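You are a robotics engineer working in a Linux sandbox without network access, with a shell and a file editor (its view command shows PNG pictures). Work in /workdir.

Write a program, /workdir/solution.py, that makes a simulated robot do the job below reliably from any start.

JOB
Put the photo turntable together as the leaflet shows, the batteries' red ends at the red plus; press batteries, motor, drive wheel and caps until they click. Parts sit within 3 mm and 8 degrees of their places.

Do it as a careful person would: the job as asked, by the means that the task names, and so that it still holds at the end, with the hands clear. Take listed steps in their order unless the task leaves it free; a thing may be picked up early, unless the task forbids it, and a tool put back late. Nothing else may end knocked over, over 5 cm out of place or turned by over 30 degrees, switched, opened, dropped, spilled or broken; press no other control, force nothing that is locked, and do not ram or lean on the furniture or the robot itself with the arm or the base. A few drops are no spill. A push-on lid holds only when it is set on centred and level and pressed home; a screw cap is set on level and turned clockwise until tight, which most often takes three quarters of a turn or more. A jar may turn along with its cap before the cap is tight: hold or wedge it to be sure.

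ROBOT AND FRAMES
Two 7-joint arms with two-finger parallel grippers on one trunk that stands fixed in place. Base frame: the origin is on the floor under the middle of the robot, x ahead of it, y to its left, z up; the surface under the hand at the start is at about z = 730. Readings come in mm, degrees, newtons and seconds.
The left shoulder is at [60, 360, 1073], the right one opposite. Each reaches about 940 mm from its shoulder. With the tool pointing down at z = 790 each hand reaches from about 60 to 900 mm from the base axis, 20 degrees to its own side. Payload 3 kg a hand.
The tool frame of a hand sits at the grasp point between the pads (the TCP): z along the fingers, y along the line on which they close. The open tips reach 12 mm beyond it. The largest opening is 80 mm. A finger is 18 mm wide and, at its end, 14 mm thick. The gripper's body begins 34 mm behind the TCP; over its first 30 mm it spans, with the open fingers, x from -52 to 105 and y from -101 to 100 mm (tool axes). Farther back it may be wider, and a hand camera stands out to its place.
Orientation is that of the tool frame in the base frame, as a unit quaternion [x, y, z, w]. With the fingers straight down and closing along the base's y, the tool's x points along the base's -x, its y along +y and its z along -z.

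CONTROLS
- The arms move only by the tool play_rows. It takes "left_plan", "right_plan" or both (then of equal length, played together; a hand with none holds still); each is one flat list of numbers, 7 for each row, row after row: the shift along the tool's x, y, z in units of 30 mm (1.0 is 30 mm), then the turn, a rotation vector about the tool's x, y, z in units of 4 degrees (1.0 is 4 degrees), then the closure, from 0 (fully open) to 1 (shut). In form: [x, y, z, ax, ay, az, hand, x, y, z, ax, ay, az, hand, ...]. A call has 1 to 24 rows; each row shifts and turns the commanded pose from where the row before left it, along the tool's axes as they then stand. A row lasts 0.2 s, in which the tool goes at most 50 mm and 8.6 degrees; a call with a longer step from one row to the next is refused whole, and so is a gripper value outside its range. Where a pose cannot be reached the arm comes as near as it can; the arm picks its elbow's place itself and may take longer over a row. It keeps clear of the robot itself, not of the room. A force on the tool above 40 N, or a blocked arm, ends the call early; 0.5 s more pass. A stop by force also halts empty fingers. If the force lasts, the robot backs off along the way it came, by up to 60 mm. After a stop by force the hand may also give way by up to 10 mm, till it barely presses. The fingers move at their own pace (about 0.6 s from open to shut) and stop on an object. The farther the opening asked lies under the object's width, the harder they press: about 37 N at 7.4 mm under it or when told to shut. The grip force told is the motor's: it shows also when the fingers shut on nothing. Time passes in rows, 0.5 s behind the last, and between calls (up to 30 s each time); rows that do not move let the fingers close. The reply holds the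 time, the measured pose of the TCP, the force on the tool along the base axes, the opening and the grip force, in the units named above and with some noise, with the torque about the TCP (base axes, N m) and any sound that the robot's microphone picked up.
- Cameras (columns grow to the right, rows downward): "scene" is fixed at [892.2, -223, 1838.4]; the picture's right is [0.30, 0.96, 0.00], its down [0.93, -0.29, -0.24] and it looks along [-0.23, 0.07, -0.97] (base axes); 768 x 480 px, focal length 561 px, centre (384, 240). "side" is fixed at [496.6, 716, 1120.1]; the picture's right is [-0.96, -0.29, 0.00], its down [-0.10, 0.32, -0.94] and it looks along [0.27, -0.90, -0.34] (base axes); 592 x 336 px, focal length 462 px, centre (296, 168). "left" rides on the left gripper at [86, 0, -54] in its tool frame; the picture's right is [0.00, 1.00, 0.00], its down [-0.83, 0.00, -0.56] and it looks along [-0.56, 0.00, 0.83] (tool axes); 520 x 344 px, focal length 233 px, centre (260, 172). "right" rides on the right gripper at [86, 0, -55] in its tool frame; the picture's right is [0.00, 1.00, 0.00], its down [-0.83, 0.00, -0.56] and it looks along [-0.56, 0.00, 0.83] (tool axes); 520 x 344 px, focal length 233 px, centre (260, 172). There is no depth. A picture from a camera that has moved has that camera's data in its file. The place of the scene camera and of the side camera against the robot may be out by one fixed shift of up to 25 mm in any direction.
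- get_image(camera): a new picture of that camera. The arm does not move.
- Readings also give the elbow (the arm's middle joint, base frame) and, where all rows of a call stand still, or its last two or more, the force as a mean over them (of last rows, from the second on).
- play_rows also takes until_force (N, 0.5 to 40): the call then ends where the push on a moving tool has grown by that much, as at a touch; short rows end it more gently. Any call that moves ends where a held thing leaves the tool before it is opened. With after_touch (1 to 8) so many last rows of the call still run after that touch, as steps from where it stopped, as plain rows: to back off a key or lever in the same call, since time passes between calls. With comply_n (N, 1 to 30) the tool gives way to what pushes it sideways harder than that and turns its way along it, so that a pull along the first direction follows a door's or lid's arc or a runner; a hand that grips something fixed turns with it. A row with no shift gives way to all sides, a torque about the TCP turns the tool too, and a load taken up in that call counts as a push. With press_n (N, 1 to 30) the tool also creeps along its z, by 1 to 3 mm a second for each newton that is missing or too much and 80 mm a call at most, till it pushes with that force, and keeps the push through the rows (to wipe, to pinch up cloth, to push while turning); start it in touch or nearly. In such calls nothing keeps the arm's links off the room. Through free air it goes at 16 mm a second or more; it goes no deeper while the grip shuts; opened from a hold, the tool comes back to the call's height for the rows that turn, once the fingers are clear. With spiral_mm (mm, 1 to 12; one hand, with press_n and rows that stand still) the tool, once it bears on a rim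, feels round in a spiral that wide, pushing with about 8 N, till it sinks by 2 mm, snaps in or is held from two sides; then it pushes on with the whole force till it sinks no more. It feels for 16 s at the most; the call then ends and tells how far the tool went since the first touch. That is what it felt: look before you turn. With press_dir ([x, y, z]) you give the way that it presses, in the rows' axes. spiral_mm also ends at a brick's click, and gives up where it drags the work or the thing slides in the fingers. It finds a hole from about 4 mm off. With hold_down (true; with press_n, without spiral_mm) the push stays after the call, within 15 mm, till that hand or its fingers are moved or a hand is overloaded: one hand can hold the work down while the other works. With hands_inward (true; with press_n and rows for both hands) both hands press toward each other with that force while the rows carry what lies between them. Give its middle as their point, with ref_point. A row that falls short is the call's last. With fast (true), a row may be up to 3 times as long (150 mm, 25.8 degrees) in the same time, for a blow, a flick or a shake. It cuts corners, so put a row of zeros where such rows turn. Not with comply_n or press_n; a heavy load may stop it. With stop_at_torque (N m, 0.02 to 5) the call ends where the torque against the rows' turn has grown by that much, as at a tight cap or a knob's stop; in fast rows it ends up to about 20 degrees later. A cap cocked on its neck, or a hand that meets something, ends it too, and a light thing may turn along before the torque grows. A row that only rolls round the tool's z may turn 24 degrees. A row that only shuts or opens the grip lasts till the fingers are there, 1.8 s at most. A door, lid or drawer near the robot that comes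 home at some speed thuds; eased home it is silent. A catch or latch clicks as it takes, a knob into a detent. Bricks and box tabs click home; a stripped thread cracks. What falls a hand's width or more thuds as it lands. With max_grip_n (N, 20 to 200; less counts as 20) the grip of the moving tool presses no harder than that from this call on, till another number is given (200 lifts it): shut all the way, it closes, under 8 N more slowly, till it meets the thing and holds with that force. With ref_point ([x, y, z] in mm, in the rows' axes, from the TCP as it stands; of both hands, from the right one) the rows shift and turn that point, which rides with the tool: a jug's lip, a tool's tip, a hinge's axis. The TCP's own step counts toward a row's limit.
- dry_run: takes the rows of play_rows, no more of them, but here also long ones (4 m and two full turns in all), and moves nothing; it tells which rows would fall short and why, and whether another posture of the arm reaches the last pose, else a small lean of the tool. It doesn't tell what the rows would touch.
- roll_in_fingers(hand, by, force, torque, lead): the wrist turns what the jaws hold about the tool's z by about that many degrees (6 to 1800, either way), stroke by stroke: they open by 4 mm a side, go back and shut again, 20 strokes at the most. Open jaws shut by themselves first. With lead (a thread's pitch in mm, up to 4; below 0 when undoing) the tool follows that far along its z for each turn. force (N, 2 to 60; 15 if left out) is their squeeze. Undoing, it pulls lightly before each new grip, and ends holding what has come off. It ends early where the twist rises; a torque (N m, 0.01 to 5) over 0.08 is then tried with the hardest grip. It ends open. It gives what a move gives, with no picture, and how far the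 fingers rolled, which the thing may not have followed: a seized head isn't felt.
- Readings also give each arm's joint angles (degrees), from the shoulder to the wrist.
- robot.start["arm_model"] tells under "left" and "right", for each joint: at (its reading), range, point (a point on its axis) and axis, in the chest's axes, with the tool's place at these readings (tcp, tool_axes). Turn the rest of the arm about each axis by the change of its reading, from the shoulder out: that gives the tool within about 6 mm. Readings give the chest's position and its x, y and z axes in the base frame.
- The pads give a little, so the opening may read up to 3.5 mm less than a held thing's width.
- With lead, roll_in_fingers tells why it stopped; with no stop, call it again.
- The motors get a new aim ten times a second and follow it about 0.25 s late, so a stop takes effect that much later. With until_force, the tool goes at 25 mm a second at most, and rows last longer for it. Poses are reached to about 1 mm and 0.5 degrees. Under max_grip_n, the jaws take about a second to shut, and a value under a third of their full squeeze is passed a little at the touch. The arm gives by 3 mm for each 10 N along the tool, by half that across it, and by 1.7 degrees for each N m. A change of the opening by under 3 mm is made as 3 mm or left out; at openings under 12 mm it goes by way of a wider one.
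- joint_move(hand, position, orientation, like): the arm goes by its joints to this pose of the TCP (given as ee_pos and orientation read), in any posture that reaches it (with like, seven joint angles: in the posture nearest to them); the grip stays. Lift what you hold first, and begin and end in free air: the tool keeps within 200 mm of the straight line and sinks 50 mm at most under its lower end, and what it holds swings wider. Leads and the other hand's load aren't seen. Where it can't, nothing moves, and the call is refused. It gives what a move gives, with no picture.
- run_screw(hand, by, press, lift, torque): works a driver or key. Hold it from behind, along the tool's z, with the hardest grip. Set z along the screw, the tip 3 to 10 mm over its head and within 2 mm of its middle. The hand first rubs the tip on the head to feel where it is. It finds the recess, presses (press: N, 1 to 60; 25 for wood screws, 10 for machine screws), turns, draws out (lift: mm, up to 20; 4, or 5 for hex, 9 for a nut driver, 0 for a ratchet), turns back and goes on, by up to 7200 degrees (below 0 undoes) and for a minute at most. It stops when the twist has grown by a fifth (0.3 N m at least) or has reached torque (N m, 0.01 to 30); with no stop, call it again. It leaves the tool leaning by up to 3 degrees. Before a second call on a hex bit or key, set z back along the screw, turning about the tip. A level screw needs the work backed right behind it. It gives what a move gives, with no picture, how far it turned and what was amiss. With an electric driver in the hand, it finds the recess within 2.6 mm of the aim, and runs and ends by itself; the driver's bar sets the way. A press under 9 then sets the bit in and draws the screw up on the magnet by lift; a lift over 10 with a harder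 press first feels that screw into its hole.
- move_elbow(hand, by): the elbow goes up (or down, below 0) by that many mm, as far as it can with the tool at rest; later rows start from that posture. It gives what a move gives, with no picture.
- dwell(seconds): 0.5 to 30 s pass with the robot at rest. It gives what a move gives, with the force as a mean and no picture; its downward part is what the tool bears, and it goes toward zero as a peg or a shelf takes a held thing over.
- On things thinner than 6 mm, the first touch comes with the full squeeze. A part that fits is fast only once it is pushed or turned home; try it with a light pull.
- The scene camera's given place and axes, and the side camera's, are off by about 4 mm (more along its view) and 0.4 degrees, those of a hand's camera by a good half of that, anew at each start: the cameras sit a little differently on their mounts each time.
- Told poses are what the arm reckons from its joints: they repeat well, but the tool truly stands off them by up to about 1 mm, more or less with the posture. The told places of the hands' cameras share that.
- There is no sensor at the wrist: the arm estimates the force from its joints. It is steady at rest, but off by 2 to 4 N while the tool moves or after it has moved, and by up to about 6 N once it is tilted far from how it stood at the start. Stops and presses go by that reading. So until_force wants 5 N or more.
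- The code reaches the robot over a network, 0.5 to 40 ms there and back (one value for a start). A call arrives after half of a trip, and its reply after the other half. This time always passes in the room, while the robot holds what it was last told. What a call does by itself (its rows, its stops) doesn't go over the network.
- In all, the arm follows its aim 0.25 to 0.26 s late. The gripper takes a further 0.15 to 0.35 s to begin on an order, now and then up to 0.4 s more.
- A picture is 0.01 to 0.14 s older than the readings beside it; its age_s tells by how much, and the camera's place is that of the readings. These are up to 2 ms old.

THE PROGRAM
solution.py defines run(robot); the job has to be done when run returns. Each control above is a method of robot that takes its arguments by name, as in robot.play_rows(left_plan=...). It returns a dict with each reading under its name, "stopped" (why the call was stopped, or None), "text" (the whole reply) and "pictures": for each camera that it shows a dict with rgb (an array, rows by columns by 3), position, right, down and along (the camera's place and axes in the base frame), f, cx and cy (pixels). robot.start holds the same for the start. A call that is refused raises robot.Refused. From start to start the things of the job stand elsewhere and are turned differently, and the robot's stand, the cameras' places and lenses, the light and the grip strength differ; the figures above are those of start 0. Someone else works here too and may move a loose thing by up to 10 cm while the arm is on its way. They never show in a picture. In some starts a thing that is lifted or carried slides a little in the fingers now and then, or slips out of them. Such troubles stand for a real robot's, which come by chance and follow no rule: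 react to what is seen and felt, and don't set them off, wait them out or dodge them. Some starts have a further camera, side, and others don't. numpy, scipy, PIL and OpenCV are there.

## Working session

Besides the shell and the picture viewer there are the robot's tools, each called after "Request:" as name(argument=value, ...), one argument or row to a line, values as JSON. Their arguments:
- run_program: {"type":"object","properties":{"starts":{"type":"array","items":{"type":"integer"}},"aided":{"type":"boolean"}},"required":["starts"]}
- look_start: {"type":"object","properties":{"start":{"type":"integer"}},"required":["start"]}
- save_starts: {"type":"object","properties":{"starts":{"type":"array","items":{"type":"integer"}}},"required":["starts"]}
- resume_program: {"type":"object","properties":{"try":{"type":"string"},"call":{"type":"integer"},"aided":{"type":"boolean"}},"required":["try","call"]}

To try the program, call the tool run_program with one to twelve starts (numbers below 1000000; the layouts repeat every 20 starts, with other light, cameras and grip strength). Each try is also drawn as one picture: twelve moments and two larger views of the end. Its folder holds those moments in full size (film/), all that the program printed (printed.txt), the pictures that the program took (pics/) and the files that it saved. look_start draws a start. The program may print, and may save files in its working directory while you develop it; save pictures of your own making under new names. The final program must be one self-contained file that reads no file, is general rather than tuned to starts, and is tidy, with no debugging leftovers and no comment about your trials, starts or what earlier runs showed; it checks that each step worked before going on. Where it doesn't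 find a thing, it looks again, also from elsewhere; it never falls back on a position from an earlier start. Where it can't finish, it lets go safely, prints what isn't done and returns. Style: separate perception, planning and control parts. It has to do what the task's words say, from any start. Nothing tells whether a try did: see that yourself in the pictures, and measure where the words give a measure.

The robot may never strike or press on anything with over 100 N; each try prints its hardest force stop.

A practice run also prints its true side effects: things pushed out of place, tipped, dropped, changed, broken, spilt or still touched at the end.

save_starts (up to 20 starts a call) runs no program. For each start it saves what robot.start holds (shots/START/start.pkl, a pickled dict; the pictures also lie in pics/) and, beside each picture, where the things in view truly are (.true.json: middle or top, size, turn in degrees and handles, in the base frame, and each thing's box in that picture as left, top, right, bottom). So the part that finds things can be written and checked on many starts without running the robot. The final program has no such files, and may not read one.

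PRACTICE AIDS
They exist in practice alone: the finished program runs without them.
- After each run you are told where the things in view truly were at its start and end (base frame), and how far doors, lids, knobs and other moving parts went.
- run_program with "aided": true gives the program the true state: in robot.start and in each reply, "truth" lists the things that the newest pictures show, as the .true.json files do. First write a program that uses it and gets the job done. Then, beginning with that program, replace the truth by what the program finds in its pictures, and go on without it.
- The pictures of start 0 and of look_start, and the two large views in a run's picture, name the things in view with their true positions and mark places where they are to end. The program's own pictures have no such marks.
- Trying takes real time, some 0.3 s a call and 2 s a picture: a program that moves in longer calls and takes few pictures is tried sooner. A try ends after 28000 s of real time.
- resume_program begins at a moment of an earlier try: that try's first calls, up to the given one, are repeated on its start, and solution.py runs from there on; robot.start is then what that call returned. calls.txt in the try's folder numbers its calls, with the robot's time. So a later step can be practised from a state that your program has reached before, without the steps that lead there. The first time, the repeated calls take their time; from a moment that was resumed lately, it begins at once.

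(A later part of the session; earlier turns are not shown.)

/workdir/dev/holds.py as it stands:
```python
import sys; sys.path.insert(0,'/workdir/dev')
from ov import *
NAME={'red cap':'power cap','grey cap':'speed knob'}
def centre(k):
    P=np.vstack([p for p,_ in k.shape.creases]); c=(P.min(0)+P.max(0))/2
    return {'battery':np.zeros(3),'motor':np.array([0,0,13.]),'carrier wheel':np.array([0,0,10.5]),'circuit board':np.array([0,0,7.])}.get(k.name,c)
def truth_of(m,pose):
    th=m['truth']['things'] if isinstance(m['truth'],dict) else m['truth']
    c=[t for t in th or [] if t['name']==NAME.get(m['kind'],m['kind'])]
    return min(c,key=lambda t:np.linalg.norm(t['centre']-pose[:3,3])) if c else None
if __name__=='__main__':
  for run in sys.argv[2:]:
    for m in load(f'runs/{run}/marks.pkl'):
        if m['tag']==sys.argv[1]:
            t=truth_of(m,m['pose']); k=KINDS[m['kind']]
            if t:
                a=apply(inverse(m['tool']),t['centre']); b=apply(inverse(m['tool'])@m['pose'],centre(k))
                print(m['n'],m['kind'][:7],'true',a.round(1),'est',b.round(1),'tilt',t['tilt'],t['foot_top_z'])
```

```bash
cd /workdir && sed -n 520,620p src/20_perception.py; cat src/30_planning.py
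```

```text
        self.loose = kept

    def scan(self, view):
        """Notes the loose parts that a view shows."""
        centres = places_in_view(view, TRAY_FLOOR)
        self.note([part for kind in PARTS for part in search(kind, view, centres) if not self.on_base(part.pose)])

    def strays(self, kind, views, place, span):
        """Sightings near a place of parts that are not yet known."""
        def near(part, other, pose):
            return np.linalg.norm(apply(part.pose, kind.middle) - apply(pose, other.middle)) < 8

        known = ([(step.kind, self.base @ step.seat) for step in self.built]
                 + [(part.kind, part.pose) for part in self.loose])
        strays = [part for part in hunt(kind, views, place, span, self.obstacles())
                  if not any(near(part, *other) for other in known if other[0] is kind or other[0] not in BROAD)]
        for part in strays:
            part.likeness *= 0.8 ** sum(other.kind is kind and near(part, kind, other.pose) for other in self.refuted)
        log('strays', [(p.pose[:3, 3], round(kind.tilt(p.pose)), p.likeness) for p in sorted(strays, key=lambda p: -p.likeness)[:3]])  # DEV
        return [part for part in strays if part.likeness >= WORTH_A_LOOK]

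    def in_guide(self, step, pose):
        """Whether a part at this pose is in its seat, or needs only to be pressed home."""
        kind, seat = step.kind, self.base @ step.seat
        offset = apply(pose, kind.middle) - apply(seat, kind.middle)
        twist = abs(wrap(bearing(pose[:3, 0]) - bearing(seat[:3, 0]))) if kind.period and not kind.outline else 0
        return (np.linalg.norm(offset[:2]) < 2.5 and offset[2] < (step.entry - 2 if step.clicks else 2.5)
                and kind.tilt(pose) < 8 and min(twist, abs(kind.period - twist)) < 8)

    def find_base(self, view):
        """Searches a view for the base; returns how far above the table it seems to stand, or None."""
        sightings = search(self.whole, view, places_in_view(view, TABLE))
        best = max(sightings, key=lambda sighting: sighting.likeness, default=None)
        log('find_base', [(s.pose[:3, 3], s.likeness) for s in sightings if s.likeness > 0.2])  # DEV
        if best is None or best.likeness < WORTH_A_LOOK:
            return None
        self.base = placed(best.pose, (*best.pose[:2, 3], TABLE))
        return best.pose[2, 3] - TABLE

    def follow_base(self, view, blockers=(), span=6.0):
        """Brings the base's pose up to date; False if the view does not show it about where it was."""
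        shape = self.whole.shape
        pose = track(self.whole, self.base, view, span, span / 2, blockers)
        pose = fit(shape, pose, [view], (3, 3, 0.3, LEVEL, LEVEL, 3), blockers=blockers, reaches=(3, 2, 1.5, 1.5))
        score = edge_match(shape, pose, view, blockers)
        log('base', pose[:3, 3], bearing(pose[:3, 0]), score)  # DEV
        mark('base', view, BASE, pose)  # DEV
        if score >= WORTH_A_LOOK:
            self.base = placed(pose, (*pose[:2, 3], TABLE))
        return score >= WORTH_A_LOOK

    def plus_sides(self, views):
        """For each battery bay, the side of the base's y on which the red plus is."""
        def redness(x, side):
            marks = apply(self.base @ shift(x, 8 * side, 12), level_grid(4, 1.0))
            return sum(view.sample(view.mask("red"), view.project(marks))[view.sees(marks)].sum() for view in views)
        return [max((-1, 1), key=lambda side: redness(x, side)) for x in BATTERY_BAYS]


def tray_rims(views, step=2.0):
    """The rims of the trays that the views show, as (shape, pose)."""
    grid = level_grid(600, step) + (*np.mean([view.eye[:2] for view in views], axis=0), TABLE)
    pink = np.zeros(len(grid), bool)
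    for view in views:
        foot, top = view.project(grid), view.project(grid + 10 * UP)
        pink |= view.inside(foot) & view.sample(view.mask("pink"), foot) & view.sample(view.mask("pink"), top)
    cells = pink.reshape(round(math.sqrt(len(grid))), -1).astype(np.uint8)
    count, labels, stats, _ = cv2.connectedComponentsWithStats(cv2.morphologyEx(cells, cv2.MORPH_OPEN, np.ones((5, 5))))
    rims = []
    for label in range(1, count):
        if stats[label, cv2.CC_STAT_AREA] * step ** 2 > 150 ** 2:
            (x, y), (length, width), angle = cv2.minAreaRect(grid[labels.ravel() == label, :2].astype(np.float32))
            rims.append((rim_shape(length + step, width + step), shift(x, y, TABLE) @ turn(z=angle)))
            log('tray', x, y, length, width, angle)  # DEV
    return rims


def bare_places(view, step=5.0):
    """Places on the bare table or tray, as rows of x, y, z and how far the bare patch reaches round each."""
    strong = np.linalg.norm(view.directions, axis=2) > 0.3
    table = view.mask("pale") & (np.abs(view.hsv[..., 2] - 1.0) < 0.45)
    grid = level_grid(300, step) + (view.eye[0] + 120, view.eye[1], TABLE)
    count = round(math.sqrt(len(grid)))
    places = []
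    for surface, height in ((table, TABLE), (view.mask("pink"), TRAY_FLOOR)):
        grid[:, 2] = height
        bare = cv2.erode((surface & ~strong).astype(np.uint8), np.ones((2, 2)))
        cells = (view.sample(bare, view.project(grid)) & view.sees(grid)).reshape(count, count).astype(np.uint8)
        reach = step * cv2.distanceTransform(np.pad(cells, 1), cv2.DIST_L2, 5)[1:-1, 1:-1].ravel()
        places.append(np.c_[grid, reach][reach > 0])
    return np.vstack(places)
# ----------------------------------------------------------------------------
# Planning
# ----------------------------------------------------------------------------

FULL_OPENING = 80.0
TIP = 12.0             # the finger tips reach this far beyond the TCP
TRAVEL = TABLE + 100   # at this height of the TCP a held part clears the turntable
PLAY = 1.8             # between each finger and a part that it has let go
ENOUGH_ROOM = 2.5
ROLLS = (0, 8, -8, 15, -15)
SLIGHT_LEANS = (0, 4, -4, 8, -8)
LEAN_RANGE = (-45, 15)  # beyond it the palm would touch the table
ALL_LEANS = SLIGHT_LEANS + (-14, -20, -25, -30, -35, -40, -45)
RIGHTING_LEANS = ALL_LEANS + (15, 22, 30, 45, 60, 75, 90, -55, -65, -75, -90, -105)


class Reach:
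    """Which tool poses an arm can take."""

    def __init__(self, start, side):
        model = start["arm_model"][side]
        points, axes = np.array(model["point"]), np.array(model["axis"])
        self.shoulder = points[1] + start["chest position"]
        self.length = np.linalg.norm(points[3] - points[1]) + np.linalg.norm(points[4] - points[3])
        self.wrist_back = (model["tcp"] - points[4]) @ np.array(model["tool_axes"])[2]
        self.wrist_aside = np.linalg.norm(np.cross(points[6] - points[4], axes[6]))
        tool = np.eye(4)
        tool[:3, :3] = np.array(model["tool_axes"]).T
        low, high = model["range"][6]
        self.middle_twist = (heading_and_tilt(tool)[0] - bearing(model["tcp"] - points[1])
                             + np.sign(axes[6][2]) * ((low + high) / 2 - model["at"][6]))
        self.twist_range = (high - low) / 2

    def slack(self, tool):
        """How far the arm is from being stretched out."""
        offset = tool[:3, 3] - self.wrist_back * tool[:3, 2] - self.shoulder
        along = offset @ tool[:3, 2]
        aside = np.linalg.norm(offset - along * tool[:3, 2]) - self.wrist_aside
        return self.length - math.hypot(along, aside)

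    def outward(self, pose):
        return bearing(pose[:3, 3] - self.shoulder)

    def twist(self, tool):
        """The last joint's angle from the middle of its range."""
        return wrap(heading_and_tilt(tool)[0] - self.outward(tool) - self.middle_twist)

    def unwound(self, tool):
        """The tool's heading, counted on within the wrist's range, and its tilt."""
        return self.outward(tool) + self.middle_twist + self.twist(tool), heading_and_tilt(tool)[1]

    def allows(self, tool, slack=5.0):
        return self.slack(tool) >= slack and abs(self.twist(tool)) <= self.twist_range - 8

    def strain(self, tool):
        """A cost that grows as the arm nears its limits."""
        return 0.1 * max(0.0, 20.0 - self.slack(tool)) + (self.twist(tool) / self.twist_range) ** 2


def finger_points(opening):
    """Points on the fingers' outsides, in the tool frame."""
    return np.array([[x, side * (opening / 2 + share * thickness), z]
                     for z, thickness in ((12, 14), (8, 14), (4, 14), (0, 14), (-4, 14), (-8, 14),
                                          (-12, 18), (-16, 22), (-21, 26), (-27, 32))
                     for x in (-9, -4.5, 0, 4.5, 9) for share in (0, 0.33, 0.67, 1) for side in (-1, 1)])


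PALM_POINTS = np.array([[x, y, -34.0] for x in np.linspace(-52, 105, 21) for y in np.linspace(-100, 100, 26)])


def room(tool, opening, obstacles):
    """The least distance between the hand and the obstacles, given as (shape, pose)."""
    fingers, palm = apply(tool, finger_points(opening)), apply(tool, PALM_POINTS)
    points = np.vstack([fingers, palm[palm[:, 2] < TRAVEL - 30]])
    to_leaflet = WORK_AREA[1] + 0.6 * (palm[:, 2] - TABLE) - palm[:, 0]
    return min([palm[:, 2].min() - TABLE - 12, to_leaflet.min()]
               + [shape.distance(apply(inverse(pose), points)) for shape, pose in obstacles if gap(pose, tool) < 280])


def holding(grip, lean=0.0, flip=0.0):
    """The part's pose in the tool frame; a leaning hand keeps its lower corner at the grip."""
    beyond = np.clip(lean / 6.0, -grip.width / 4, grip.width / 4)
    tips = shift(*grip.point) @ turn(z=grip.spin + flip) @ shift(beyond, 0, 9 * math.sin(math.radians(abs(lean))))
    return inverse(tips @ hand_axes(0, lean) @ shift(z=-TIP))


def symmetries(kind, rolls=(0,)):
    """The turns of a part that make no difference."""
    return [turn(z=spin) @ turn(x=roll) for spin in np.arange(0, 360, kind.period or 15)
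            for roll in (rolls if kind.lying else (0,))]


@dataclass
class Approach:
    """A tool pose at which a part is taken or left."""
    tool: np.ndarray
    opening: float
    room: float
    cost: float


def best_approach(reach, tools, openings, obstacles, floor=TABLE):
    """The reachable tool pose with the most room and the least strain, or None."""
    best = None
    costs = [(reach.strain(tool) + 0.04 * angle_between(tool[:3, 2], -UP)
              + 0.02 * (apply(tool, PALM_POINTS)[:, 0].max() - tool[0, 3]), tool)
             for tool in tools if reach.allows(tool) and steepness(tool[:3, 1]) < 20 and tool[2, 2] < -0.6]
    for cost, tool in sorted(costs, key=lambda entry: entry[0]):
        for index, opening in enumerate(openings):
            if best and cost + index >= best.cost:
                break
            if apply(tool, finger_points(opening))[:, 2].min() < floor:
                continue
            spare = room(tool, opening, obstacles)
            total = cost + index + 4 * max(0.0, ENOUGH_ROOM - spare)
            if best is None or total < best.cost:
                best = Approach(tool, opening, spare, total)
    return best


def plan_take(reach, part, grip, hold, obstacles):
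    tools = [part.pose @ same @ inverse(hold) for same in symmetries(part.kind, ROLLS if part.askew else (0,))]
    floor = part.kind.bottom(part.pose)
    if floor > TRAY_FLOOR + 2:
        floor = TRAY_FLOOR + 0.5
    approach = best_approach(reach, tools, [grip.width + 2 * margin for margin in grip.margins], obstacles, floor)
    return approach if approach and approach.room > -0.5 else None


def plan_seating(reach, part, seat, grip, hold, obstacles):
    tools = [seat @ same @ inverse(hold) for same in symmetries(part.kind, ROLLS)]
    return best_approach(reach, tools, [grip.width + 2 * PLAY], obstacles)


def plan_leave(reach, part, place, grip, hold, obstacles):
    """Leaves a part as upright as the hand can lean; it rights itself from a small tilt."""
    kind, lean = part.kind, -math.degrees(math.atan2(hold[0, 2], -hold[2, 2]))
    middle, floor = shift(*apply(hold, kind.middle)), kind.bottom(place)
    for share in (1.0, 0.7, 0.0) if part.askew else (1.0,):
        made = np.clip(lean, *np.multiply(LEAN_RANGE, share))
        upright = middle @ turn(y=made - lean) @ inverse(middle) @ hold
        tools = [place @ same @ inverse(upright) for same in symmetries(kind)]
        tools = [above(tool, floor - kind.bottom(tool @ hold)) for tool in tools]
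        approach = best_approach(reach, tools, [grip.width + 2 * PLAY], obstacles, floor - 1.5)
        if approach and approach.room > 0:
            approach.cost += 0.5 * abs(lean - made)
            return approach
    return None


@dataclass
class Carry:
    """How an arm takes a part so that it can leave it at a given place."""
    grip: Grip
    hold: np.ndarray
    take: Approach
    cost: float


def plan_carry(reach, part, place, obstacles, building):
    """The best carry, or None. For building, the hand stays nearly upright and uses the part's first grip."""
    kind, best = part.kind, None
    for grip in kind.grips[:1] if building else kind.grips:
        for lean in SLIGHT_LEANS if building else RIGHTING_LEANS if part.askew else ALL_LEANS:
            for flip in (0, 180) if kind.period or grip.point[:2] != (0, 0) else (0,):
                cost = 0.3 * abs(lean) + (0 if building else 0.02 * grip.spin + 0.1 * grip.point[2])
                if best and cost >= best.cost:
                    continue
                hold = holding(grip, lean, flip)
                take = plan_take(reach, part, grip, hold, obstacles)
                leave = take and (plan_seating if building else plan_leave)(reach, part, place, grip, hold, obstacles)
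                if leave and (best is None or cost + take.cost + leave.cost < best.cost):
                    best = Carry(grip, hold, take, cost + take.cost + leave.cost)
    return best


def plan_draw(reach, base, steps):
    """The gap between two forks that faces the robot, as a frame with x inward, and how far
    the base must come that way for the arm to reach every seat with ease."""
    front = min((base @ turn(z=angle) for angle in range(0, 360, 60)), key=lambda frame: abs(bearing(frame[:3, 0])))
    for distance in range(0, 150, 5):
        tools = [placed(FINGERS_DOWN, (base @ step.seat)[:3, 3] - distance * front[:3, 0] + TIP * UP) for step in steps]
        if min(map(reach.slack, tools)) >= 25:
            break
    return front, distance


def free_spots(part, start, builder, bench):
    """Bare places near `start`, best first, from which the building arm could take a part with ease."""
    kind, positions, reaches = part.kind, bench.bare[:, :3], bench.bare[:, 3]
    obstacles, in_the_way = bench.obstacles(but=part), bench.in_the_way(part)
    nearest = min(pose[0, 3] for _, pose in obstacles)
    merit = (np.minimum(reaches, kind.radius + 15) - 0.03 * np.linalg.norm(positions - start[:3, 3], axis=1)
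             - np.maximum(0.0, nearest - 30 - positions[:, 0]))
    rim = np.array([turn(z=angle)[:3, 0] * kind.radius * share for angle in range(0, 360, 8) for share in (0.5, 1)])
    tried = []
    for position in positions[np.argsort(-merit)]:
        spot = shift(*position) @ shift(z=kind.rest)
        if len(tried) > 200:
            break
        if any(gap(spot, other) < 12 for other in tried):
            continue
        tried.append(spot)
        if any(shape.distance(apply(inverse(pose) @ spot, rim + 4 * UP)) < 10 for shape, pose in obstacles):
            continue
        for spin in range(0, int(kind.period) or 1, 180):
            place = spot @ turn(z=spin)
            take = plan_take(builder, Sighting(kind, place, 1.0), kind.grips[0], holding(kind.grips[0]), in_the_way)
            if take and take.cost < 4 and builder.slack(take.tool) > 20:
                yield place
```

```bash
cd /workdir && cat src/40_control.py; cat dev/tail.py
```

```text
# ----------------------------------------------------------------------------
# Control
# ----------------------------------------------------------------------------

MOST_ROWS = 24


@dataclass
class Load:
    """A part in the fingers."""
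    part: Sighting    # as it lay before it was lifted
    grip: Grip
    hold: np.ndarray  # its pose in the tool frame


class Arm:
    """One arm with its gripper and hand camera."""

    def __init__(self, robot, side):
        self.robot, self.side = robot, side
        self.reply = robot.start
        self.aim = self.pose
        self.closure = 0.0
        self.reach = Reach(robot.start, side)
        picture = robot.start["pictures"][side]
        self.camera = Camera(inverse(self.pose) @ camera_pose(picture), table_colour(picture))
        self.load = None
        self.clicked = False

    @property
    def pose(self):
        pose = shift(*self.reply[self.side + "_ee_pos"])
        pose[:3, :3] = Rotation.from_quat(self.reply[self.side + "_orientation"]).as_matrix()
        return pose

    @property
    def opening(self):
        return self.reply[self.side + "_gripper_width"]

    force = property(lambda self: np.array(self.reply[self.side + "_force"], float))  # DEV
    def holds(self, grip):
        return abs(self.opening - grip.width) < 4

    def picture(self):
        return self.robot.get_image(camera=self.side)["pictures"][self.side]

    def look(self):
        """A view from the hand's camera, taken at rest."""
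        return View(self.picture(), self.camera, self.pose, self.opening)

    def set_opening(self, opening):
        self.closure = 1.0 - min(opening, FULL_OPENING) / FULL_OPENING
        self.play([self.aim])

    def move(self, *waypoints, stride=35.0, rest=1, **options):
        """Goes through the waypoints in straight lines; False if the robot stopped early."""
        poses = []
        for target in waypoints:
            poses += self.line(poses[-1] if poses else self.aim, target, stride)
        poses += poses[-1:] * rest
        return all(self.play(poses[first:first + MOST_ROWS], **options) for first in range(0, len(poses), MOST_ROWS))

    def travel(self, target):
        """Goes up, over and down to a pose in free air."""
        height = max(TRAVEL, min(self.aim[2, 3], target[2, 3]))
        corners = [placed(pose, (*pose[:2, 3], height)) for pose in (self.aim, target) if pose[2, 3] < height - 1]
        if not self.move(*corners, target, rest=2):
            raise Trouble("the " + self.side + " arm was stopped on its way: " + self.reply["stopped"])
        self.follow_reading(0.3)

    def rise(self, height):
        self.move(above(self.aim, height), stride=8)

    def line(self, start, end, stride):
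        """Poses from start to end; the wrist turns the way that its range allows."""
        (heading0, tilt0), (heading1, tilt1) = self.reach.unwound(start), self.reach.unwound(end)
        length = np.linalg.norm(end[:3, 3] - start[:3, 3])
        angle = abs(heading1 - heading0) + np.linalg.norm(tilt1 - tilt0)
        count = max(1, math.ceil(length / stride), math.ceil(angle / 8.0))
        return [placed(turn(*tilt0 + (tilt1 - tilt0) * t) @ hand_axes(heading0 + (heading1 - heading0) * t),
                       start[:3, 3] + (end[:3, 3] - start[:3, 3]) * t)
                for t in np.arange(1, count + 1) / count]

    def play(self, poses, **options):
        rows, previous = [], self.aim
        for pose in poses:
            step = inverse(previous) @ pose
            rows += [*step[:3, 3] / 30.0, *rotation_vector(step) / 4.0, self.closure]
            previous = pose
        try:
            self.reply = self.robot.play_rows(**{self.side + "_plan": [float(v) for v in rows]}, **options)
        except self.robot.Refused as refusal:
            raise Trouble("a move was refused: " + str(refusal)) from refusal
        self.clicked |= any(sound in self.reply["text"].partition("heard:")[2] for sound in ("snap", "click"))
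        stopped = self.reply["stopped"] is not None
        self.aim = nearest_on([self.aim, *poses], self.pose) if stopped else previous
        if stopped and "commanded pose is now the measured one" in self.reply["stopped"]:
            self.aim = self.pose
        if "press_n" in options:
            self.aim = placed(self.aim, (*self.aim[:2, 3], self.pose[2, 3]))
        if self.load and not self.holds(self.load.grip):
            name, self.load = self.load.part.kind.name, None
            raise Lost("the " + name + " slipped out of the fingers", self.pose)
        return not stopped

    def follow_reading(self, share):
        """Rows start from the commanded pose, which is not told; in free air the readings scatter round it."""
        error = inverse(self.aim) @ self.pose
        if np.linalg.norm(error[:3, 3]) > 4.0:
            share = 1.0
        self.aim = self.aim @ shift(*share * error[:3, 3]) @ turn(*share * rotation_vector(error))

    def home_in(self, target, steps=3):
        """Comes down to a pose in short steps, each of which corrects a share of what the readings show."""
        for remaining in range(steps - 1, -1, -1):
            self.follow_reading(0.4)
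            self.move(above(target, 1.5 * remaining), stride=8.0, rest=0)
            log('   home_in', self.pose[:3, 3] - above(target, 1.5 * remaining)[:3, 3], rotation_vector(self.pose @ inverse(target)))  # DEV

    def press_until_click(self):
        """Presses straight down, harder and harder, until a click is heard."""
        for push in (12, 20, 28):
            self.move(self.aim, rest=6, press_n=push, press_dir=[float(v) for v in -self.aim[2, :3]])
            log('press', push, self.pose[:3, 3], self.force, self.clicked)  # DEV
            if self.clicked:
                return

    def let_go(self):
        """Opens just enough to free the load, and rises clear of it."""
        width, self.load = self.load.grip.width, None
        self.set_opening(width + 2 * PLAY)
        self.rise(25)
        self.follow_reading(1.0)


# ---- dev tail
import pickle, os, time as _time, traceback
def _f(a):
    if isinstance(a, np.ndarray): return '[' + ' '.join(f'{v:.2f}' for v in a.ravel()) + ']'
    if isinstance(a, (float, np.floating)): return f'{a:.2f}'
    if isinstance(a, (tuple, list)): return '(' + ' '.join(_f(v) for v in a) + ')'
    return str(a)
class _Proxy:
    def __init__(s, robot): s.r = robot; s.start = robot.start; s.Refused = robot.Refused; s.n = 0; s.truth = None; s.t = 0
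    def __getattr__(s, name):
        def call(**k):
            s.n += 1
            r = getattr(s.r, name)(**k)
            s.truth = r.get('truth') or s.truth; s.t = r.get('time', s.t)
            if name == 'get_image': _PICS.append((s.n, k['camera'], r.get('truth')))
            if name != 'get_image':
                st = r.get('stopped') or ''; tx = r['text']
                extra = [l for l in tx.split('\n') if l and 'joints allow' not in l and not l.startswith(('time', 'left_', 'right_', 'chest', 'stopped in row'))]
                if 'as was asked' in st: log('   ! touch')
                elif st: log('   !', st)
                if extra: log('   >', ' / '.join(extra)[:300])
            return r
        return call
_PICS = []
_P = None
_LOG = []
def log(*a): _LOG.append(' '.join([f'{_P.n if _P else 0:4d}', *map(_f, a)])); open('log.txt', 'w').write('\n'.join(_LOG) + '\n')
_print = print
def print(*a):
    if not str(a[0]).startswith('Trying'): _print(*a)
    log('PRINT', *a)
_MARKS = []
def mark(tag, view, kind, pose):
    _MARKS.append(dict(step=len(_STATES) - 1, n=_P.n, tag=tag, pic=view.raw[0], opening=view.raw[1], tool=view.tool, white=view.camera.white, mount=view.camera.mount.copy(), kind=kind.name, pose=pose, truth=_P.truth))
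KINDS = {k.name: k for k in PARTS}
def _state(b):
    return dict(rims=[(2*sh.solids[0][0].bounds[0,1], 2*sh.solids[0][0].bounds[1,1], p) for sh, p in b.bench.rims], base=b.bench.base, built=[(s.kind.name, s.seat) for s in b.bench.built],
                loose=[(p.kind.name, p.pose, p.likeness) for p in b.bench.loose],
                cams={k: (a.camera.white, a.camera.mount, a.closure) for k, a in b.arms.items()},
                start={k: v for k, v in b.right.robot.start.items() if k != 'truth'} if not RESUME else None, n=_P.n)
_STATES = {}
def checkpoint(b):
    k = len(b.bench.built); _STATES[k] = _state(b); _STATES[k]['start'] = None
    log('=== step', k, b.steps[k].kind.name, 't', _P.t)
    pickle.dump(_STATES, open('states.pkl', 'wb'))
    if k >= STOP_AT: raise SystemExit
_run = run
_persist = Builder.persist
def _resume(b):
    st = pickle.load(open(f'/workdir/runs/{RESUME[0]}/states.pkl', 'rb'))[RESUME[1]]
    _P.n = st['n']
    r = _P.dwell(seconds=0.5)
    for k, a in b.arms.items():
        a.camera.white, a.camera.mount, a.closure = st['cams'][k]; a.reply = r; a.aim = a.pose
    b.bench.rims = [(rim_shape(l, w), p) for l, w, p in st.get('rims', [])]
    b.bench.base = st['base']; b.bench.loose = [Sighting(KINDS[n], p, l) for n, p, l in st['loose']]
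    for s, (n, seat) in zip(b.steps, st['built']): b.bench.add(replace(s, seat=seat))
    b.base_in_doubt = False
    for step in b.steps[len(b.bench.built):]:
        checkpoint(b); b.persist(b.build_in, step)
import random
_aim_at = Builder.aim_at
_DROPPED = set()
def _dropping_aim_at(b, step):
    arm, k = b.right, len(b.bench.built)
    if k not in _DROPPED and _RNG.random() < DROP_P.get(step.kind.name, DROP_P.get('*', 0)):
        _DROPPED.add(k)
        ap = plan_seating(arm.reach, arm.load.part, above(b.bench.base @ step.seat, step.release), arm.load.grip, arm.load.hold, b.bench.turntable())
        mode = _RNG.random()
        if mode < 0.15:
            arm.travel(above(ap.tool, step.entry - step.release + 8)); poses = [arm.aim] * 3
        else:
            arm.move(overhead(arm.aim), rest=0)
            line = arm.line(arm.aim, overhead(ap.tool), 35.0)
            d = [gap(p, ap.tool) for p in line]
            want = _RNG.uniform(10, 110) if mode < 0.7 else _RNG.uniform(100, max(d + [101]))
            n = int(np.argmin(np.abs(np.array(d) - want)))
            if n > 2: arm.move(line[n - 3], rest=0)
            poses = (line + line[-1:] * 3)[max(0, n - 2):n + 1]
        load, arm.load = arm.load, None
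        arm.closure = 1 - min(80, load.grip.width + 5) / 80
        arm.play(poses + poses[-1:])
        arm.set_opening(0)
        log('INJECT', step.kind.name, round(mode, 2), arm.pose[:3, 3])
        raise Lost('the ' + step.kind.name + ' was dropped', arm.pose)
    return _aim_at(b, step)
Builder.aim_at = _dropping_aim_at
def _skipping(b, action, *a):
    try: return _persist(b, action, *a)
    except Trouble as t:
        if not DROP_P or not a: raise
        print('SKIP', a[0].kind.name, t); b.bench.add(a[0]); b.lost_at = None
Builder.persist = _skipping
def run(robot):
    global _P, _RNG
    _RNG = random.Random(int(robot.start['pictures']['left']['rgb'].sum()))
    _P = _Proxy(robot)
    if RESUME:
        _P.start = pickle.load(open('/workdir/shots/0/start.pkl', 'rb')); Builder.build = _resume
    try: _run(_P)
    except SystemExit: pass
    except Exception: print(traceback.format_exc()[-900:])
    log('end t', _P.t)
    pickle.dump(_MARKS, open('marks.pkl', 'wb'))
    pickle.dump(_PICS, open('truths.pkl', 'wb'))
```

```bash
cd /workdir && cat src/50_job.py
```

```text
# ----------------------------------------------------------------------------
# The job
# ----------------------------------------------------------------------------

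PARKING = {"left": (520, 430, 980), "right": (520, -480, 980)}
SURVEY = ((670, -220, 975), (670, -480, 975), (670, 150, 975))
SEARCH_AREAS = [(np.array([735.0, y, TABLE]), 175) for y in (-200, -520, 120)]
CALIBRATION_VIEWS = ((0, 0, 0), (-90, 0, 0), (0, 18, 25), (90, 0, 0), (180, -25, 0), (180, 0, 0))
PROBES = ((0, 0), (0.7, 0), (-0.7, 0), (0, 0.6), (0, -0.6), (1.4, 0), (-1.4, 0), (0.7, 0.6), (-0.7, -0.6))
ATTEMPTS = 12


def overhead(pose):
    return placed(pose, (*pose[:2, 3], TRAVEL))


class Builder:
    """Carries out the leaflet's steps."""

    def __init__(self, robot):
        self.arms = {side: Arm(robot, side) for side in ("left", "right")}
        self.left, self.right = self.arms.values()
        self.bench = Bench()
        self.steps = leaflet()
        self.lost_at = None  # where the wanted part went missing
        self.base_in_doubt = True

    def park(self, arm):
        place = placed(FINGERS_DOWN, PARKING[arm.side])
        if gap(arm.aim, place) > 10:
            arm.travel(place)

    def take_turn(self, arm):
        """Clears the work place for one arm."""
        self.park(self.left if arm is self.right else self.right)

    def go_above(self, position, inward=0):
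        """Brings the nearer hand, wide open, to a place from which it has a broad view."""
        arm = self.left if position[1] > 20 else self.right
        self.take_turn(arm)
        arm.travel(placed(hand_axes(inward if arm is self.right else -inward), position))
        if arm.closure:
            arm.set_opening(FULL_OPENING)
        return arm

    def persist(self, action, *arguments):
        """Tries an action again and again, setting things in order after each failure."""
        for attempt in range(ATTEMPTS):
            try:
                if attempt:
                    self.free_hands()
                return action(*arguments)
            except Trouble as trouble:
                print("Trying again, as", trouble)
                if isinstance(trouble, Lost):
                    self.lost_at = trouble.place
                last = trouble
        raise last

    # Getting ready

    def first_look(self):
        """Sets both cameras' colours, finds the base, and corrects the right camera's height by it."""
        for position in SURVEY[::-2]:
            arm = self.go_above(position)
            arm.camera.white = table_colour(arm.picture())
        for position in (SURVEY[0], (600, -120, 1000), (600, -350, 1000)):
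            view = self.go_above(position).look()
            excess = self.bench.find_base(view)
            if excess is not None:
                view.camera.mount = inverse(view.tool) @ above(view.pose, -excess)
                return
        raise Trouble("the base was not found")

    def relocate_base(self):
        """Looks at the base from above, and from higher up if it is not where it was."""
        for height in (TRAVEL + 40, TRAVEL + 150):
            x, y = self.bench.base[:2, 3]
            view = self.go_above((min(x - 50, 760), min(y, 0), height)).look()
            if self.bench.follow_base(view, span=12) or self.bench.find_base(view) is not None:
                return
        raise Trouble("the base was not found")

    def draw_base_near(self):
        """Hooks the base by its rim and draws it into the right arm's reach."""
        arm, bench = self.right, self.bench
        for _ in range(4):
            self.relocate_base()
            front, distance = plan_draw(arm.reach, bench.base, self.steps[len(bench.built):])
            if distance <= 10 or any(step.kind in BROAD for step in bench.built):
                self.base_in_doubt = False
                return
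            hook = front @ shift(-70, 0, 17 + TIP) @ FINGERS_DOWN
            arm.set_opening(0)
            arm.travel(above(hook, 25))
            if bench.follow_base(arm.look()) and gap(front, bench.base) < 4 and arm.move(hook, until_force=10):
                arm.move(hook @ shift(distance + 9), stride=6, until_force=15)
                arm.move(arm.aim @ shift(-4))
                bench.base = shift(*-distance * front[:3, 0]) @ bench.base
        raise Trouble("the base could not be drawn near")

    def calibrate(self, arm, tools, spreads):
        """Finds how an arm's camera sits from views of the base; returns the base's pose and the views."""
        self.take_turn(arm)
        views = []
        for tool in tools:
            arm.travel(tool)
            views.append(arm.look())
        mount = arm.camera.mount
        base = calibrate(arm.camera, BASE, self.bench.base, views, spreads)
        log('calibrated', arm.side, base[:3, 3], arm.camera.mount[:3, 3], [edge_match(BASE.shape, base, view) for view in views])  # DEV
        if min(edge_match(BASE.shape, base, view) for view in views) < CONVINCING - 0.05:
            arm.camera.mount = mount
            raise Trouble("the base was not seen well")
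        return base, views

    def prepare(self):
        """Gets the base within reach, calibrates both cameras on it and reads its plus marks."""
        bench = self.bench
        self.draw_base_near()
        tools = [placed(hand_axes(heading, lean), (*bench.base[:2, 3], TRAVEL + height))
                 for heading, lean, height in CALIBRATION_VIEWS]
        bench.base, views = self.calibrate(self.right, tools, (10, 10, 0.01, LEVEL, LEVEL, 5))
        self.steps = leaflet(bench.plus_sides(views))
        tools = [placed(hand_axes(heading), bench.base[:3, 3] + (-50, 100, 100)) for heading in (-45, -100)]
        self.calibrate(self.left, tools, (0.5, 0.5, 0.01, LEVEL, LEVEL, 0.2))

    def survey(self):
        views = [self.go_above(position).look() for position in SURVEY[::-1]]
        for view in views:
            self.bench.scan(view)
        self.bench.rims = tray_rims(views)
        self.bench.bare = np.vstack([bare_places(view) for view in views])
        log('survey', [(p.kind.name, round(p.likeness, 2)) for p in self.bench.loose])  # DEV

    # Finding and taking a part

    def look_around(self, kind, place, span):
        """Searches round a place, from two sides, for a part that is not yet known."""
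        position = (np.clip(place[0] - 20, 580, 740), place[1], 900 if span < 150 else 940)
        views = [self.go_above(position, inward).look() for inward in (0, 90)]
        if self.bench.on_base(shift(*place)) and not self.bench.follow_base(views[0], span=12):
            self.base_in_doubt = True
        strays = self.bench.strays(kind, views, place, span)
        [mark('hunt', view, kind, max(strays, key=lambda p: p.likeness).pose if strays else shift(*place)) for view in views]  # DEV
        return strays

    def find(self, kind):
        """A loose part of this kind. One that has gone missing comes first; it is sought there, then everywhere."""
        areas = [] if self.lost_at is None else [(self.lost_at, 120)]
        strays = []
        for place, span in areas + SEARCH_AREAS if areas or self.bench.best(kind) is None else ():
            strays += self.look_around(kind, place, span)
            if any(part.likeness > UNMISTAKABLE for part in strays):
                break
        self.lost_at = None
        part = max(strays, key=lambda part: part.likeness, default=None)
        if part and (part.likeness > CONVINCING or self.bench.best(kind) is None):
            self.bench.loose.append(part)
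            return part
        if self.bench.best(kind) is None:
            raise Trouble("the " + kind.name + " was not found")
        return self.bench.best(kind)

    def observe(self, arm, part, views, span):
        """Looks at a loose part again and brings its pose up to date."""
        views.append(arm.look())
        blockers = self.bench.obstacles(but=part)
        span = min(span, 3) if part.askew else span
        pose = refine(part, track(part.kind, part.pose, views[-1], span, span, blockers), views, blockers)
        score = presence(part.kind.shape, pose, views[-1], blockers)
        log('observe', part.kind.name, pose[:3, 3], rotation_vector(pose), score)  # DEV
        mark('observe', views[-1], part.kind, pose)  # DEV
        if score < CONVINCING:
            self.bench.refute(part)
            raise Lost("the " + part.kind.name + " is not where it was", part.pose)
        part.pose = pose

    def plan(self, arm, part, place, building):
        carry = plan_carry(arm.reach, part, place, self.bench.in_the_way(part), building)
        if carry is None:
            raise Trouble("the fingers cannot get at the " + part.kind.name)
        return carry

    def take(self, arm, part, place, building):
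        """Picks a part up in such a way that it can be left at this place."""
        kind, views = part.kind, []
        self.take_turn(arm)
        arm.travel(overhead(self.plan(arm, part, place, building).take.tool))
        self.observe(arm, part, views, 10)
        carry = self.plan(arm, part, place, building)
        part.pose = carry.take.tool @ carry.hold
        log('take', heading_and_tilt(carry.take.tool), carry.take.opening, carry.take.room, carry.cost)  # DEV
        arm.set_opening(carry.take.opening)
        arm.travel(above(carry.take.tool, 22))
        self.observe(arm, part, views, 0)
        grasp = part.pose @ inverse(carry.hold)
        arm.home_in(above(grasp, 14), 2)
        if not arm.move(grasp, stride=8, until_force=10) and arm.pose[2, 3] > grasp[2, 3] + 1.5:
            self.bench.bumps.append((bump_shape(arm.opening), arm.pose))
            raise Trouble("the fingers met something beside the " + kind.name)
        log('   at grasp', arm.pose[:3, 3] - grasp[:3, 3])  # DEV
        hold = inverse(arm.pose) @ part.pose
        arm.set_opening(0)
        log('closed', arm.opening, arm.reply[arm.side + '_grip_force'])  # DEV
        if not arm.holds(carry.grip):
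            arm.set_opening(carry.take.opening)
            raise Trouble("the fingers did not close on the " + kind.name)
        arm.load = Load(part, carry.grip, shift(y=-apply(hold, carry.grip.point)[1]) @ hold)
        self.right.clicked = False
        self.bench.forget(part)
        self.bench.bumps = []
        arm.move(above(arm.aim, 15), stride=8, rest=0)

    def check_hold(self, arm, view):
        """Measures how the load sits in the fingers; False if it has slid."""
        load = arm.load
        load.hold, firm = refine_held(load.part.kind, load.hold, view, self.bench.turntable())
        mark('hold', view, load.part.kind, view.tool @ load.hold)  # DEV
        return firm

    def set_down(self, arm, places):
        """Leaves the load at the first of these places that the hand can get at."""
        load, part, in_the_way = arm.load, arm.load.part, self.bench.in_the_way(arm.load.part)
        approaches = (plan_leave(arm.reach, part, place, load.grip, load.hold, in_the_way) for place in places)
        approach = next(filter(None, approaches), None)
        if approach is None:
            raise Trouble("there is no free place for the " + part.kind.name)
        floor = part.kind.bottom(approach.tool @ load.hold)
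        arm.travel(above(approach.tool, 18))
        self.check_hold(arm, arm.look())
        tool = above(approach.tool, floor - part.kind.bottom(approach.tool @ load.hold))
        arm.move(above(tool, 12), rest=0)
        arm.move(above(tool, -2.5), stride=3, until_force=6)
        pose = arm.pose @ load.hold
        log('set down', pose[:3, 3], part.kind.tilt(pose), arm.force)  # DEV
        arm.let_go()
        if part.kind.tilt(pose) > 12:
            raise Lost("the " + part.kind.name + " has to settle", pose)
        part.pose, part.askew = pose if part.kind in BROAD else part.kind.levelled(pose), False
        self.bench.loose.append(part)

    def bring_near(self, part):
        """Moves a part to a bare place where the right hand can take it properly."""
        bench = self.bench
        arms = sorted(self.arms.values(), key=lambda arm: -arm.reach.slack(placed(FINGERS_DOWN, part.pose[:3, 3])))
        bench.bare = bare_places(self.go_above((620, 30 if arms[0] is self.left else -200, 980)).look())
        spots = list(islice(free_spots(part, part.pose, self.right.reach, bench), 12))
        for arm in arms:
            for spot in spots:
                if plan_carry(arm.reach, part, spot, bench.in_the_way(part), building=False):
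                    log('spot', arm.side, spot[:3, 3], rotation_vector(spot))  # DEV
                    self.take(arm, part, spot, building=False)
                    self.set_down(arm, [spot, *spots])
                    return
        bench.refute(part)
        raise Lost("the fingers cannot get at the " + part.kind.name, part.pose)

    def free_hands(self):
        """Lifts the hands clear, and sets down what one of them still holds."""
        for arm in self.arms.values():
            if arm.aim[2, 3] < TRAVEL - 25:
                arm.rise(25)
                arm.follow_reading(1.0)
            if arm.load:
                part = arm.load.part
                spots = free_spots(part, arm.aim, self.right.reach, self.bench)
                self.set_down(arm, chain([part.pose], spots) if part.kind in BROAD else chain(spots, [part.pose]))

    # Building a part in

    def aim_at(self, step):
        """Hovers over the seat and measures part and base; returns the part's seat as it is turned now."""
        arm, bench, load = self.right, self.bench, self.right.load
        approach = plan_seating(arm.reach, load.part, above(bench.base @ step.seat, step.release), load.grip, load.hold,
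                                bench.turntable())
        if approach is None:
            raise Trouble("the seat of the " + step.kind.name + " is out of reach")
        seat = inverse(bench.base) @ above(approach.tool, -step.release) @ load.hold
        log('leave', heading_and_tilt(approach.tool), approach.cost)  # DEV
        arm.travel(above(approach.tool, step.entry - step.release + 8))
        view = arm.look()
        if not self.check_hold(arm, view):
            raise Trouble("the " + step.kind.name + " has slid in the fingers")
        if not bench.follow_base(view, [(step.kind.shape, view.tool @ load.hold)]):
            self.base_in_doubt = True
            raise Trouble("the base is not where it was")
        return seat

    def feel_in(self, step, seated):
        """Lowers the part into its guide; where it bears on the rim, lifts it and tries a little aside."""
        arm = self.right
        for index, (along, across) in enumerate(PROBES):
            target = seated @ shift(along, across)
            arm.home_in(above(target, step.entry + 1.5), 1 if index else 3)
            arm.move(above(target, max(step.entry - 4, step.release - 0.5)), stride=2)
            log('probe', along, across, arm.pose[:3, 3] - target[:3, 3], 'entry', step.entry, arm.force)  # DEV
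            if arm.pose[2, 3] - target[2, 3] < max(step.entry - 2.2, step.release + 0.8):
                return target
            arm.move(above(target, step.entry + 2), rest=0)
        raise Trouble("the " + step.kind.name + " did not go in")

    def press_with_tips(self, step):
        """Presses on a part in its seat with the shut fingers until it clicks."""
        arm, seat = self.right, self.bench.base @ step.seat
        tool = placed(hand_axes(heading_and_tilt(arm.aim)[0]), seat[:3, 3] + (step.kind.top + TIP) * UP)
        arm.move(overhead(tool))
        arm.set_opening(0)
        arm.travel(above(tool, 10))
        arm.move(above(tool, -1), stride=3, until_force=6)
        arm.press_until_click()
        log('tips', arm.pose[:3, 3] - tool[:3, 3])  # DEV
        arm.rise(35)
        arm.follow_reading(1.0)
        arm.set_opening(FULL_OPENING / 2)
        if not arm.clicked:
            raise Lost("the " + step.kind.name + " did not click", seat)

    def check_seat(self, step):
        arm, bench, kind = self.right, self.bench, step.kind
        view = arm.look()
        seat = bench.base @ step.seat
        pose = fit(kind.shape, seat, [view], (2, 2, 0.05, 0.2, 0.2, 3 if kind.period else LEVEL), blockers=bench.turntable())
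        score = presence(kind.shape, pose, view, bench.turntable())
        error = inverse(seat) @ pose
        log('placed', pose[:3, 3] - seat[:3, 3], rotation_vector(error), score)  # DEV
        mark('placed', view, kind, pose)  # DEV
        if score < WORTH_A_LOOK or np.linalg.norm(error[:3, 3]) > 3:
            raise Lost("the " + kind.name + " is not in its place", seat)

    def insert(self, step):
        """Puts the load into its seat and lets go; returns the step with the seat turned as the part is."""
        arm, bench = self.right, self.bench
        step = replace(step, seat=self.aim_at(step))
        target = self.feel_in(step, bench.base @ step.seat @ inverse(arm.load.hold))
        pressed_in_hand = step.clicks and not step.release
        arm.move(above(target, -1 if pressed_in_hand else step.release), stride=3, until_force=8, rest=0)
        log('down', arm.pose[:3, 3] - target[:3, 3], arm.force, arm.clicked)  # DEV
        if pressed_in_hand:
            arm.press_until_click()
            log('pressed', arm.pose[:3, 3] - target[:3, 3])  # DEV
        if arm.pose[2, 3] > target[2, 3] + step.release + 2.5 and not arm.clicked:
            raise Trouble("the " + step.kind.name + " is stuck above its seat")
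        arm.let_go()
        return step

    def build_in(self, step):
        arm, bench = self.right, self.bench
        if self.base_in_doubt:
            self.draw_base_near()
        part = self.find(step.kind)
        if bench.in_guide(step, part.pose):
            bench.forget(part)
            if step.kind is CARRIER:
                step = replace(step, seat=turn(z=bearing((inverse(bench.base) @ part.pose)[:3, 0])) @ step.seat)
            arm.travel(overhead(placed(FINGERS_DOWN, part.pose[:3, 3])))
        else:
            seat = above(bench.base @ step.seat, step.release)
            if plan_carry(arm.reach, part, seat, bench.in_the_way(part), building=True) is None:
                self.bring_near(part)
            self.take(arm, part, seat, building=True)
            step = self.insert(step)
        if step.clicks and not arm.clicked:
            self.press_with_tips(step)
        self.check_seat(step)
        bench.add(step)
        arm.clicked = False

    def build(self):
        for stage in (self.first_look, self.prepare, self.survey):
            self.persist(stage)
        for step in self.steps:
            checkpoint(self)  # DEV
            self.persist(self.build_in, step)

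    def withdraw(self):
        self.free_hands()
        for arm in self.arms.values():
            self.park(arm)


def run(robot):
    builder = Builder(robot)
    try:
        builder.build()
        print("The turntable is put together.")
    except Trouble as trouble:
        left_over = [step.kind.name for step in builder.steps[len(builder.bench.built):]]
        print("Giving up, as " + str(trouble) + ". Not built in: " + ", ".join(left_over) + ".")
    try:
        builder.persist(builder.withdraw)
    except Trouble as trouble:
        print("The hands could not be withdrawn, as", trouble)
```

```bash
cd /workdir && cat dev/hunts.py; cat dev/hs.py; cat dev/st.py; cat dev/ed.py; cat dev/inj.py; ls runs | tail -30
```

```text
exec(open('/workdir/dev/st.py').read())
import glob,pickle,re
from holds import NAME,centre
def cases(pat):
    out=[]
    for d in sorted(glob.glob(f'/workdir/runs/{pat}*')):
        run=d.split('/')[-1]; M=[m for m in load(d+'/marks.pkl') if m['tag'] in('hunt','base')]; seen=[]; base=None
        pairs=[]; i=0
        while i<len(M):
            if M[i]['tag']=='base': base=M[i]['pose']; i+=1
            else: pairs.append((M[i],M[i+1])); i+=2
        for a,b in pairs:
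            if a['step']<0: continue
            bench=bench_of(run,a['step']); k=KINDS[a['kind']]
            th=a['truth']['things'] if isinstance(a['truth'],dict) else a['truth']
            span=120 if a['tool'][2,3]<920 else 175; place=a['tool'][:3,3]+(20,0,0)
            for t in th:
                if t['name']!=NAME.get(k.name,k.name): continue
                c=np.array(t['centre'])
                if np.abs(c-place)[:2].max()>span or c[2]<700: continue
                known=[bench.base@s.seat for s in bench.built if s.kind is k]+[p.pose for p in bench.loose if p.kind is k]
                if any(np.linalg.norm(apply(p,centre(k))-c)<7 for p in known): continue
                if any(kk is k and np.linalg.norm(cc-c)<3 and sp==span for kk,cc,sp in seen): continue
                seen.append((k,c,span)); out.append(dict(run=run,a=a,b=b,place=place,span=span,true=t))
    return out
def show(c,pose=None,size=200):
    k=KINDS[c['a']['kind']]; ims=[]
    for m in (c['a'],c['b']):
        v=mk(m); ce=np.array(c['true']['centre']); p=v.project(ce); h=max(28,1.5*k.radius*v.focal/np.linalg.norm(ce-v.eye)); s=size/2/h
        im=cv2.warpAffine(gam(v.raw[0]['rgb'],.7),np.array([[s,0,size/2-s*p[0]+s*.5-.5],[0,s,size/2-s*p[1]+s*.5-.5]]),(size,size),flags=cv2.INTER_CUBIC)
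        if pose is not None:
            for q in (v.project(apply(pose,v.edges(k.shape,pose)[0]))-p)*s+size/2: cv2.circle(im,tuple(((q-.5)*8).astype(int)),7,(0,255,0),-1,cv2.LINE_AA,3)
        ims.append(im)
    return ims
def evaluate(c):
    k=KINDS[c['a']['kind']]; b=bench_of(c['run'],c['a']['step']); ce=np.array(c['true']['centre'])
    same=[p for p in b.loose if p.kind is k]
    th=[np.array(t['centre']) for t in (c['a']['truth']['things'] if isinstance(c['a']['truth'],dict) else c['a']['truth']) if t['name']==c['true']['name']]
    b.loose=[p for p in b.loose if p.kind is not k or any(np.linalg.norm(apply(p.pose,centre(k))-x)<7 for x in th)]
    vs=[mk(c['a']),mk(c['b'])]
    if b.on_base(shift(*c['place'])): b.follow_base(vs[0],span=12)
    t=time.time(); allp=b.strays(k,vs,c['place'],c['span']); t=time.time()-t
    err=lambda p:np.linalg.norm(apply(p.pose,centre(k))-ce)
    good=max((p for p in allp if err(p)<3.5),key=lambda p:p.likeness,default=None)
    bad=max((p for p in allp if min(np.linalg.norm(apply(p.pose,centre(k))-x) for x in th)>=3.5),key=lambda p:p.likeness,default=None)
    return good and (good.pose,good.likeness,err(good)),bad and (bad.pose,bad.likeness,err(bad)),t
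if __name__=='__main__':
    if sys.argv[1]=='make':
        C=sum((cases(p) for p in sys.argv[2:]),[]); pickle.dump(C,open('/tmp/cases.pkl','wb')); print(len(C))
    else:
        from multiprocessing import Pool
        C=load('/tmp/cases.pkl'); idx=[int(a) for a in sys.argv[2:]] or range(len(C))
        R=Pool(2).map(evaluate,[C[i] for i in idx],1); pickle.dump(dict(zip(idx,R)),open('/tmp/res.pkl','wb')); ok=[]
        for i,(g,b,t) in zip(idx,R):
            c=C[i]; k=KINDS[c['a']['kind']]; gs,bs=g[1] if g else 0,b[1] if b else 0
            if gs>max(bs+0.08,0.45) and sys.argv[1]!='all': ok.append(f'{i}:{k.name[:3]}{gs:.2f}/{bs:.2f}'); continue
            print(i,c['run'][-3:],k.name,c['span'],np.array(c['true']['centre']).astype(int),f'good {gs:.2f} t{k.tilt(g[0]) if g else 0:.0f} bad {bs:.2f} d{b[2] if b else 0:.0f} {t:.0f}s')
        print(len(ok),'ok',' '.join(ok))
exec(open('/workdir/dev/hunts.py').read().split("if __name__")[0])
C=load('/tmp/cases.pkl'); R=load('/tmp/res.pkl'); ims=[]; lab=[]
for i in map(int,sys.argv[1:]):
    g,b,_=R[i]; r=g or b
    ims+=show(C[i],r[0] if r else None,170); lab+=[f'{i} '+C[i]['a']['kind'][:6],f'{r[1]:.2f}' if r else '']
mont(ims,8,labels=lab)
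import sys,time; sys.path.insert(0,'/workdir/dev')
from t_shots import *
START=load('/workdir/shots/0/start.pkl'); RL,RR=Reach(START,'left'),Reach(START,'right')
def bench_of(run,k):
    st=load(f'/workdir/runs/{run}/states.pkl')[k]; b=Bench()
    b.rims=[(rim_shape(l,w),p) for l,w,p in st['rims']]; b.base=st['base']; b.loose=[Sighting(KINDS[n],p,l) for n,p,l in st['loose']]
    for s,(n,seat) in zip(leaflet(),st['built']): b.add(replace(s,seat=seat))
    return b
def sub(p,a,b,n=1):
    s=open(p).read(); assert s.count(a)>=1,(p,a); assert n==0 or s.count(a)==n,(p,a,s.count(a)); open(p,'w').write(s.replace(a,b))
def between(p,a,b,new):
    s=open(p).read(); i=s.index(a); j=s.index(b,i+1) if b else len(s); open(p,'w').write(s[:i]+new+s[j:])
H,K,P,L,C,J=['/workdir/src/'+f for f in ('00_head.py','10_kit.py','20_perception.py','30_planning.py','40_control.py','50_job.py')]
T='/workdir/dev/tail.py'
import sys,glob,re; sys.path.insert(0,'/workdir/dev')
from holds import *
for d in sorted(glob.glob(f'/workdir/runs/{sys.argv[1]}*')):
    M=load(d+'/marks.pkl'); L=open(d+'/log.txt').read().split('\n'); print('##',d[-12:])
    steps=[i for i,l in enumerate(L) if '=== step' in l]+[len(L)]
    for a,b in zip(steps,steps[1:]):
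        seg=L[a:b]; inj=[l for l in seg if 'INJECT' in l]
        tr=[l.split('as the ')[-1] for l in seg if 'Trying' in l]
        if not inj and not tr: continue
        n=int((inj or seg)[0].split()[0]); m=next((m for m in M if m['tag']=='hunt' and m['n']>n and m['step']==int(seg[0].split()[3])),None); s=''
        if m and inj:
            at=np.array([float(v) for v in re.search(r'\[(.*)\]',inj[0]).group(1).split()])
            t=truth_of(m,shift(*at)); k=KINDS[m['kind']]
            if t: s=f"off {np.round(t['centre'][:2]-at[:2]).astype(int)} z{t['centre'][2]:.0f} tilt{t['tilt']} err {np.linalg.norm(apply(m['pose'],centre(k))-t['centre']):.1f} t{k.tilt(m['pose']):.0f}"
        short={'not where':'W','cannot get':'G','did not close':'C','slid':'S','settle':'s','not found':'N','dropped':'','slipped':'L','met some':'M','did not go':'I','stuck':'K','not in its':'P','click':'c','no free':'F'}
        code=''.join(next((v for k,v in short.items() if k in t),'?') for t in tr)
        print(seg[0].split()[3],seg[0].split()[4][:7],n,s,code,'SKIP' if any('SKIP' in l for l in seg) else '')
020_start101
020_start104
020_start107
020_start110
020_start112
020_start117
021_start101
021_start104
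021_start107
021_start110
021_start112
021_start117
022_start200
022_start202
022_start203
022_start205
022_start208
022_start209
022_start211
022_start213
022_start214
022_start215
022_start216
022_start218
023_start203
023_start205
023_start206
023_start215
023_start218
023_start219
```

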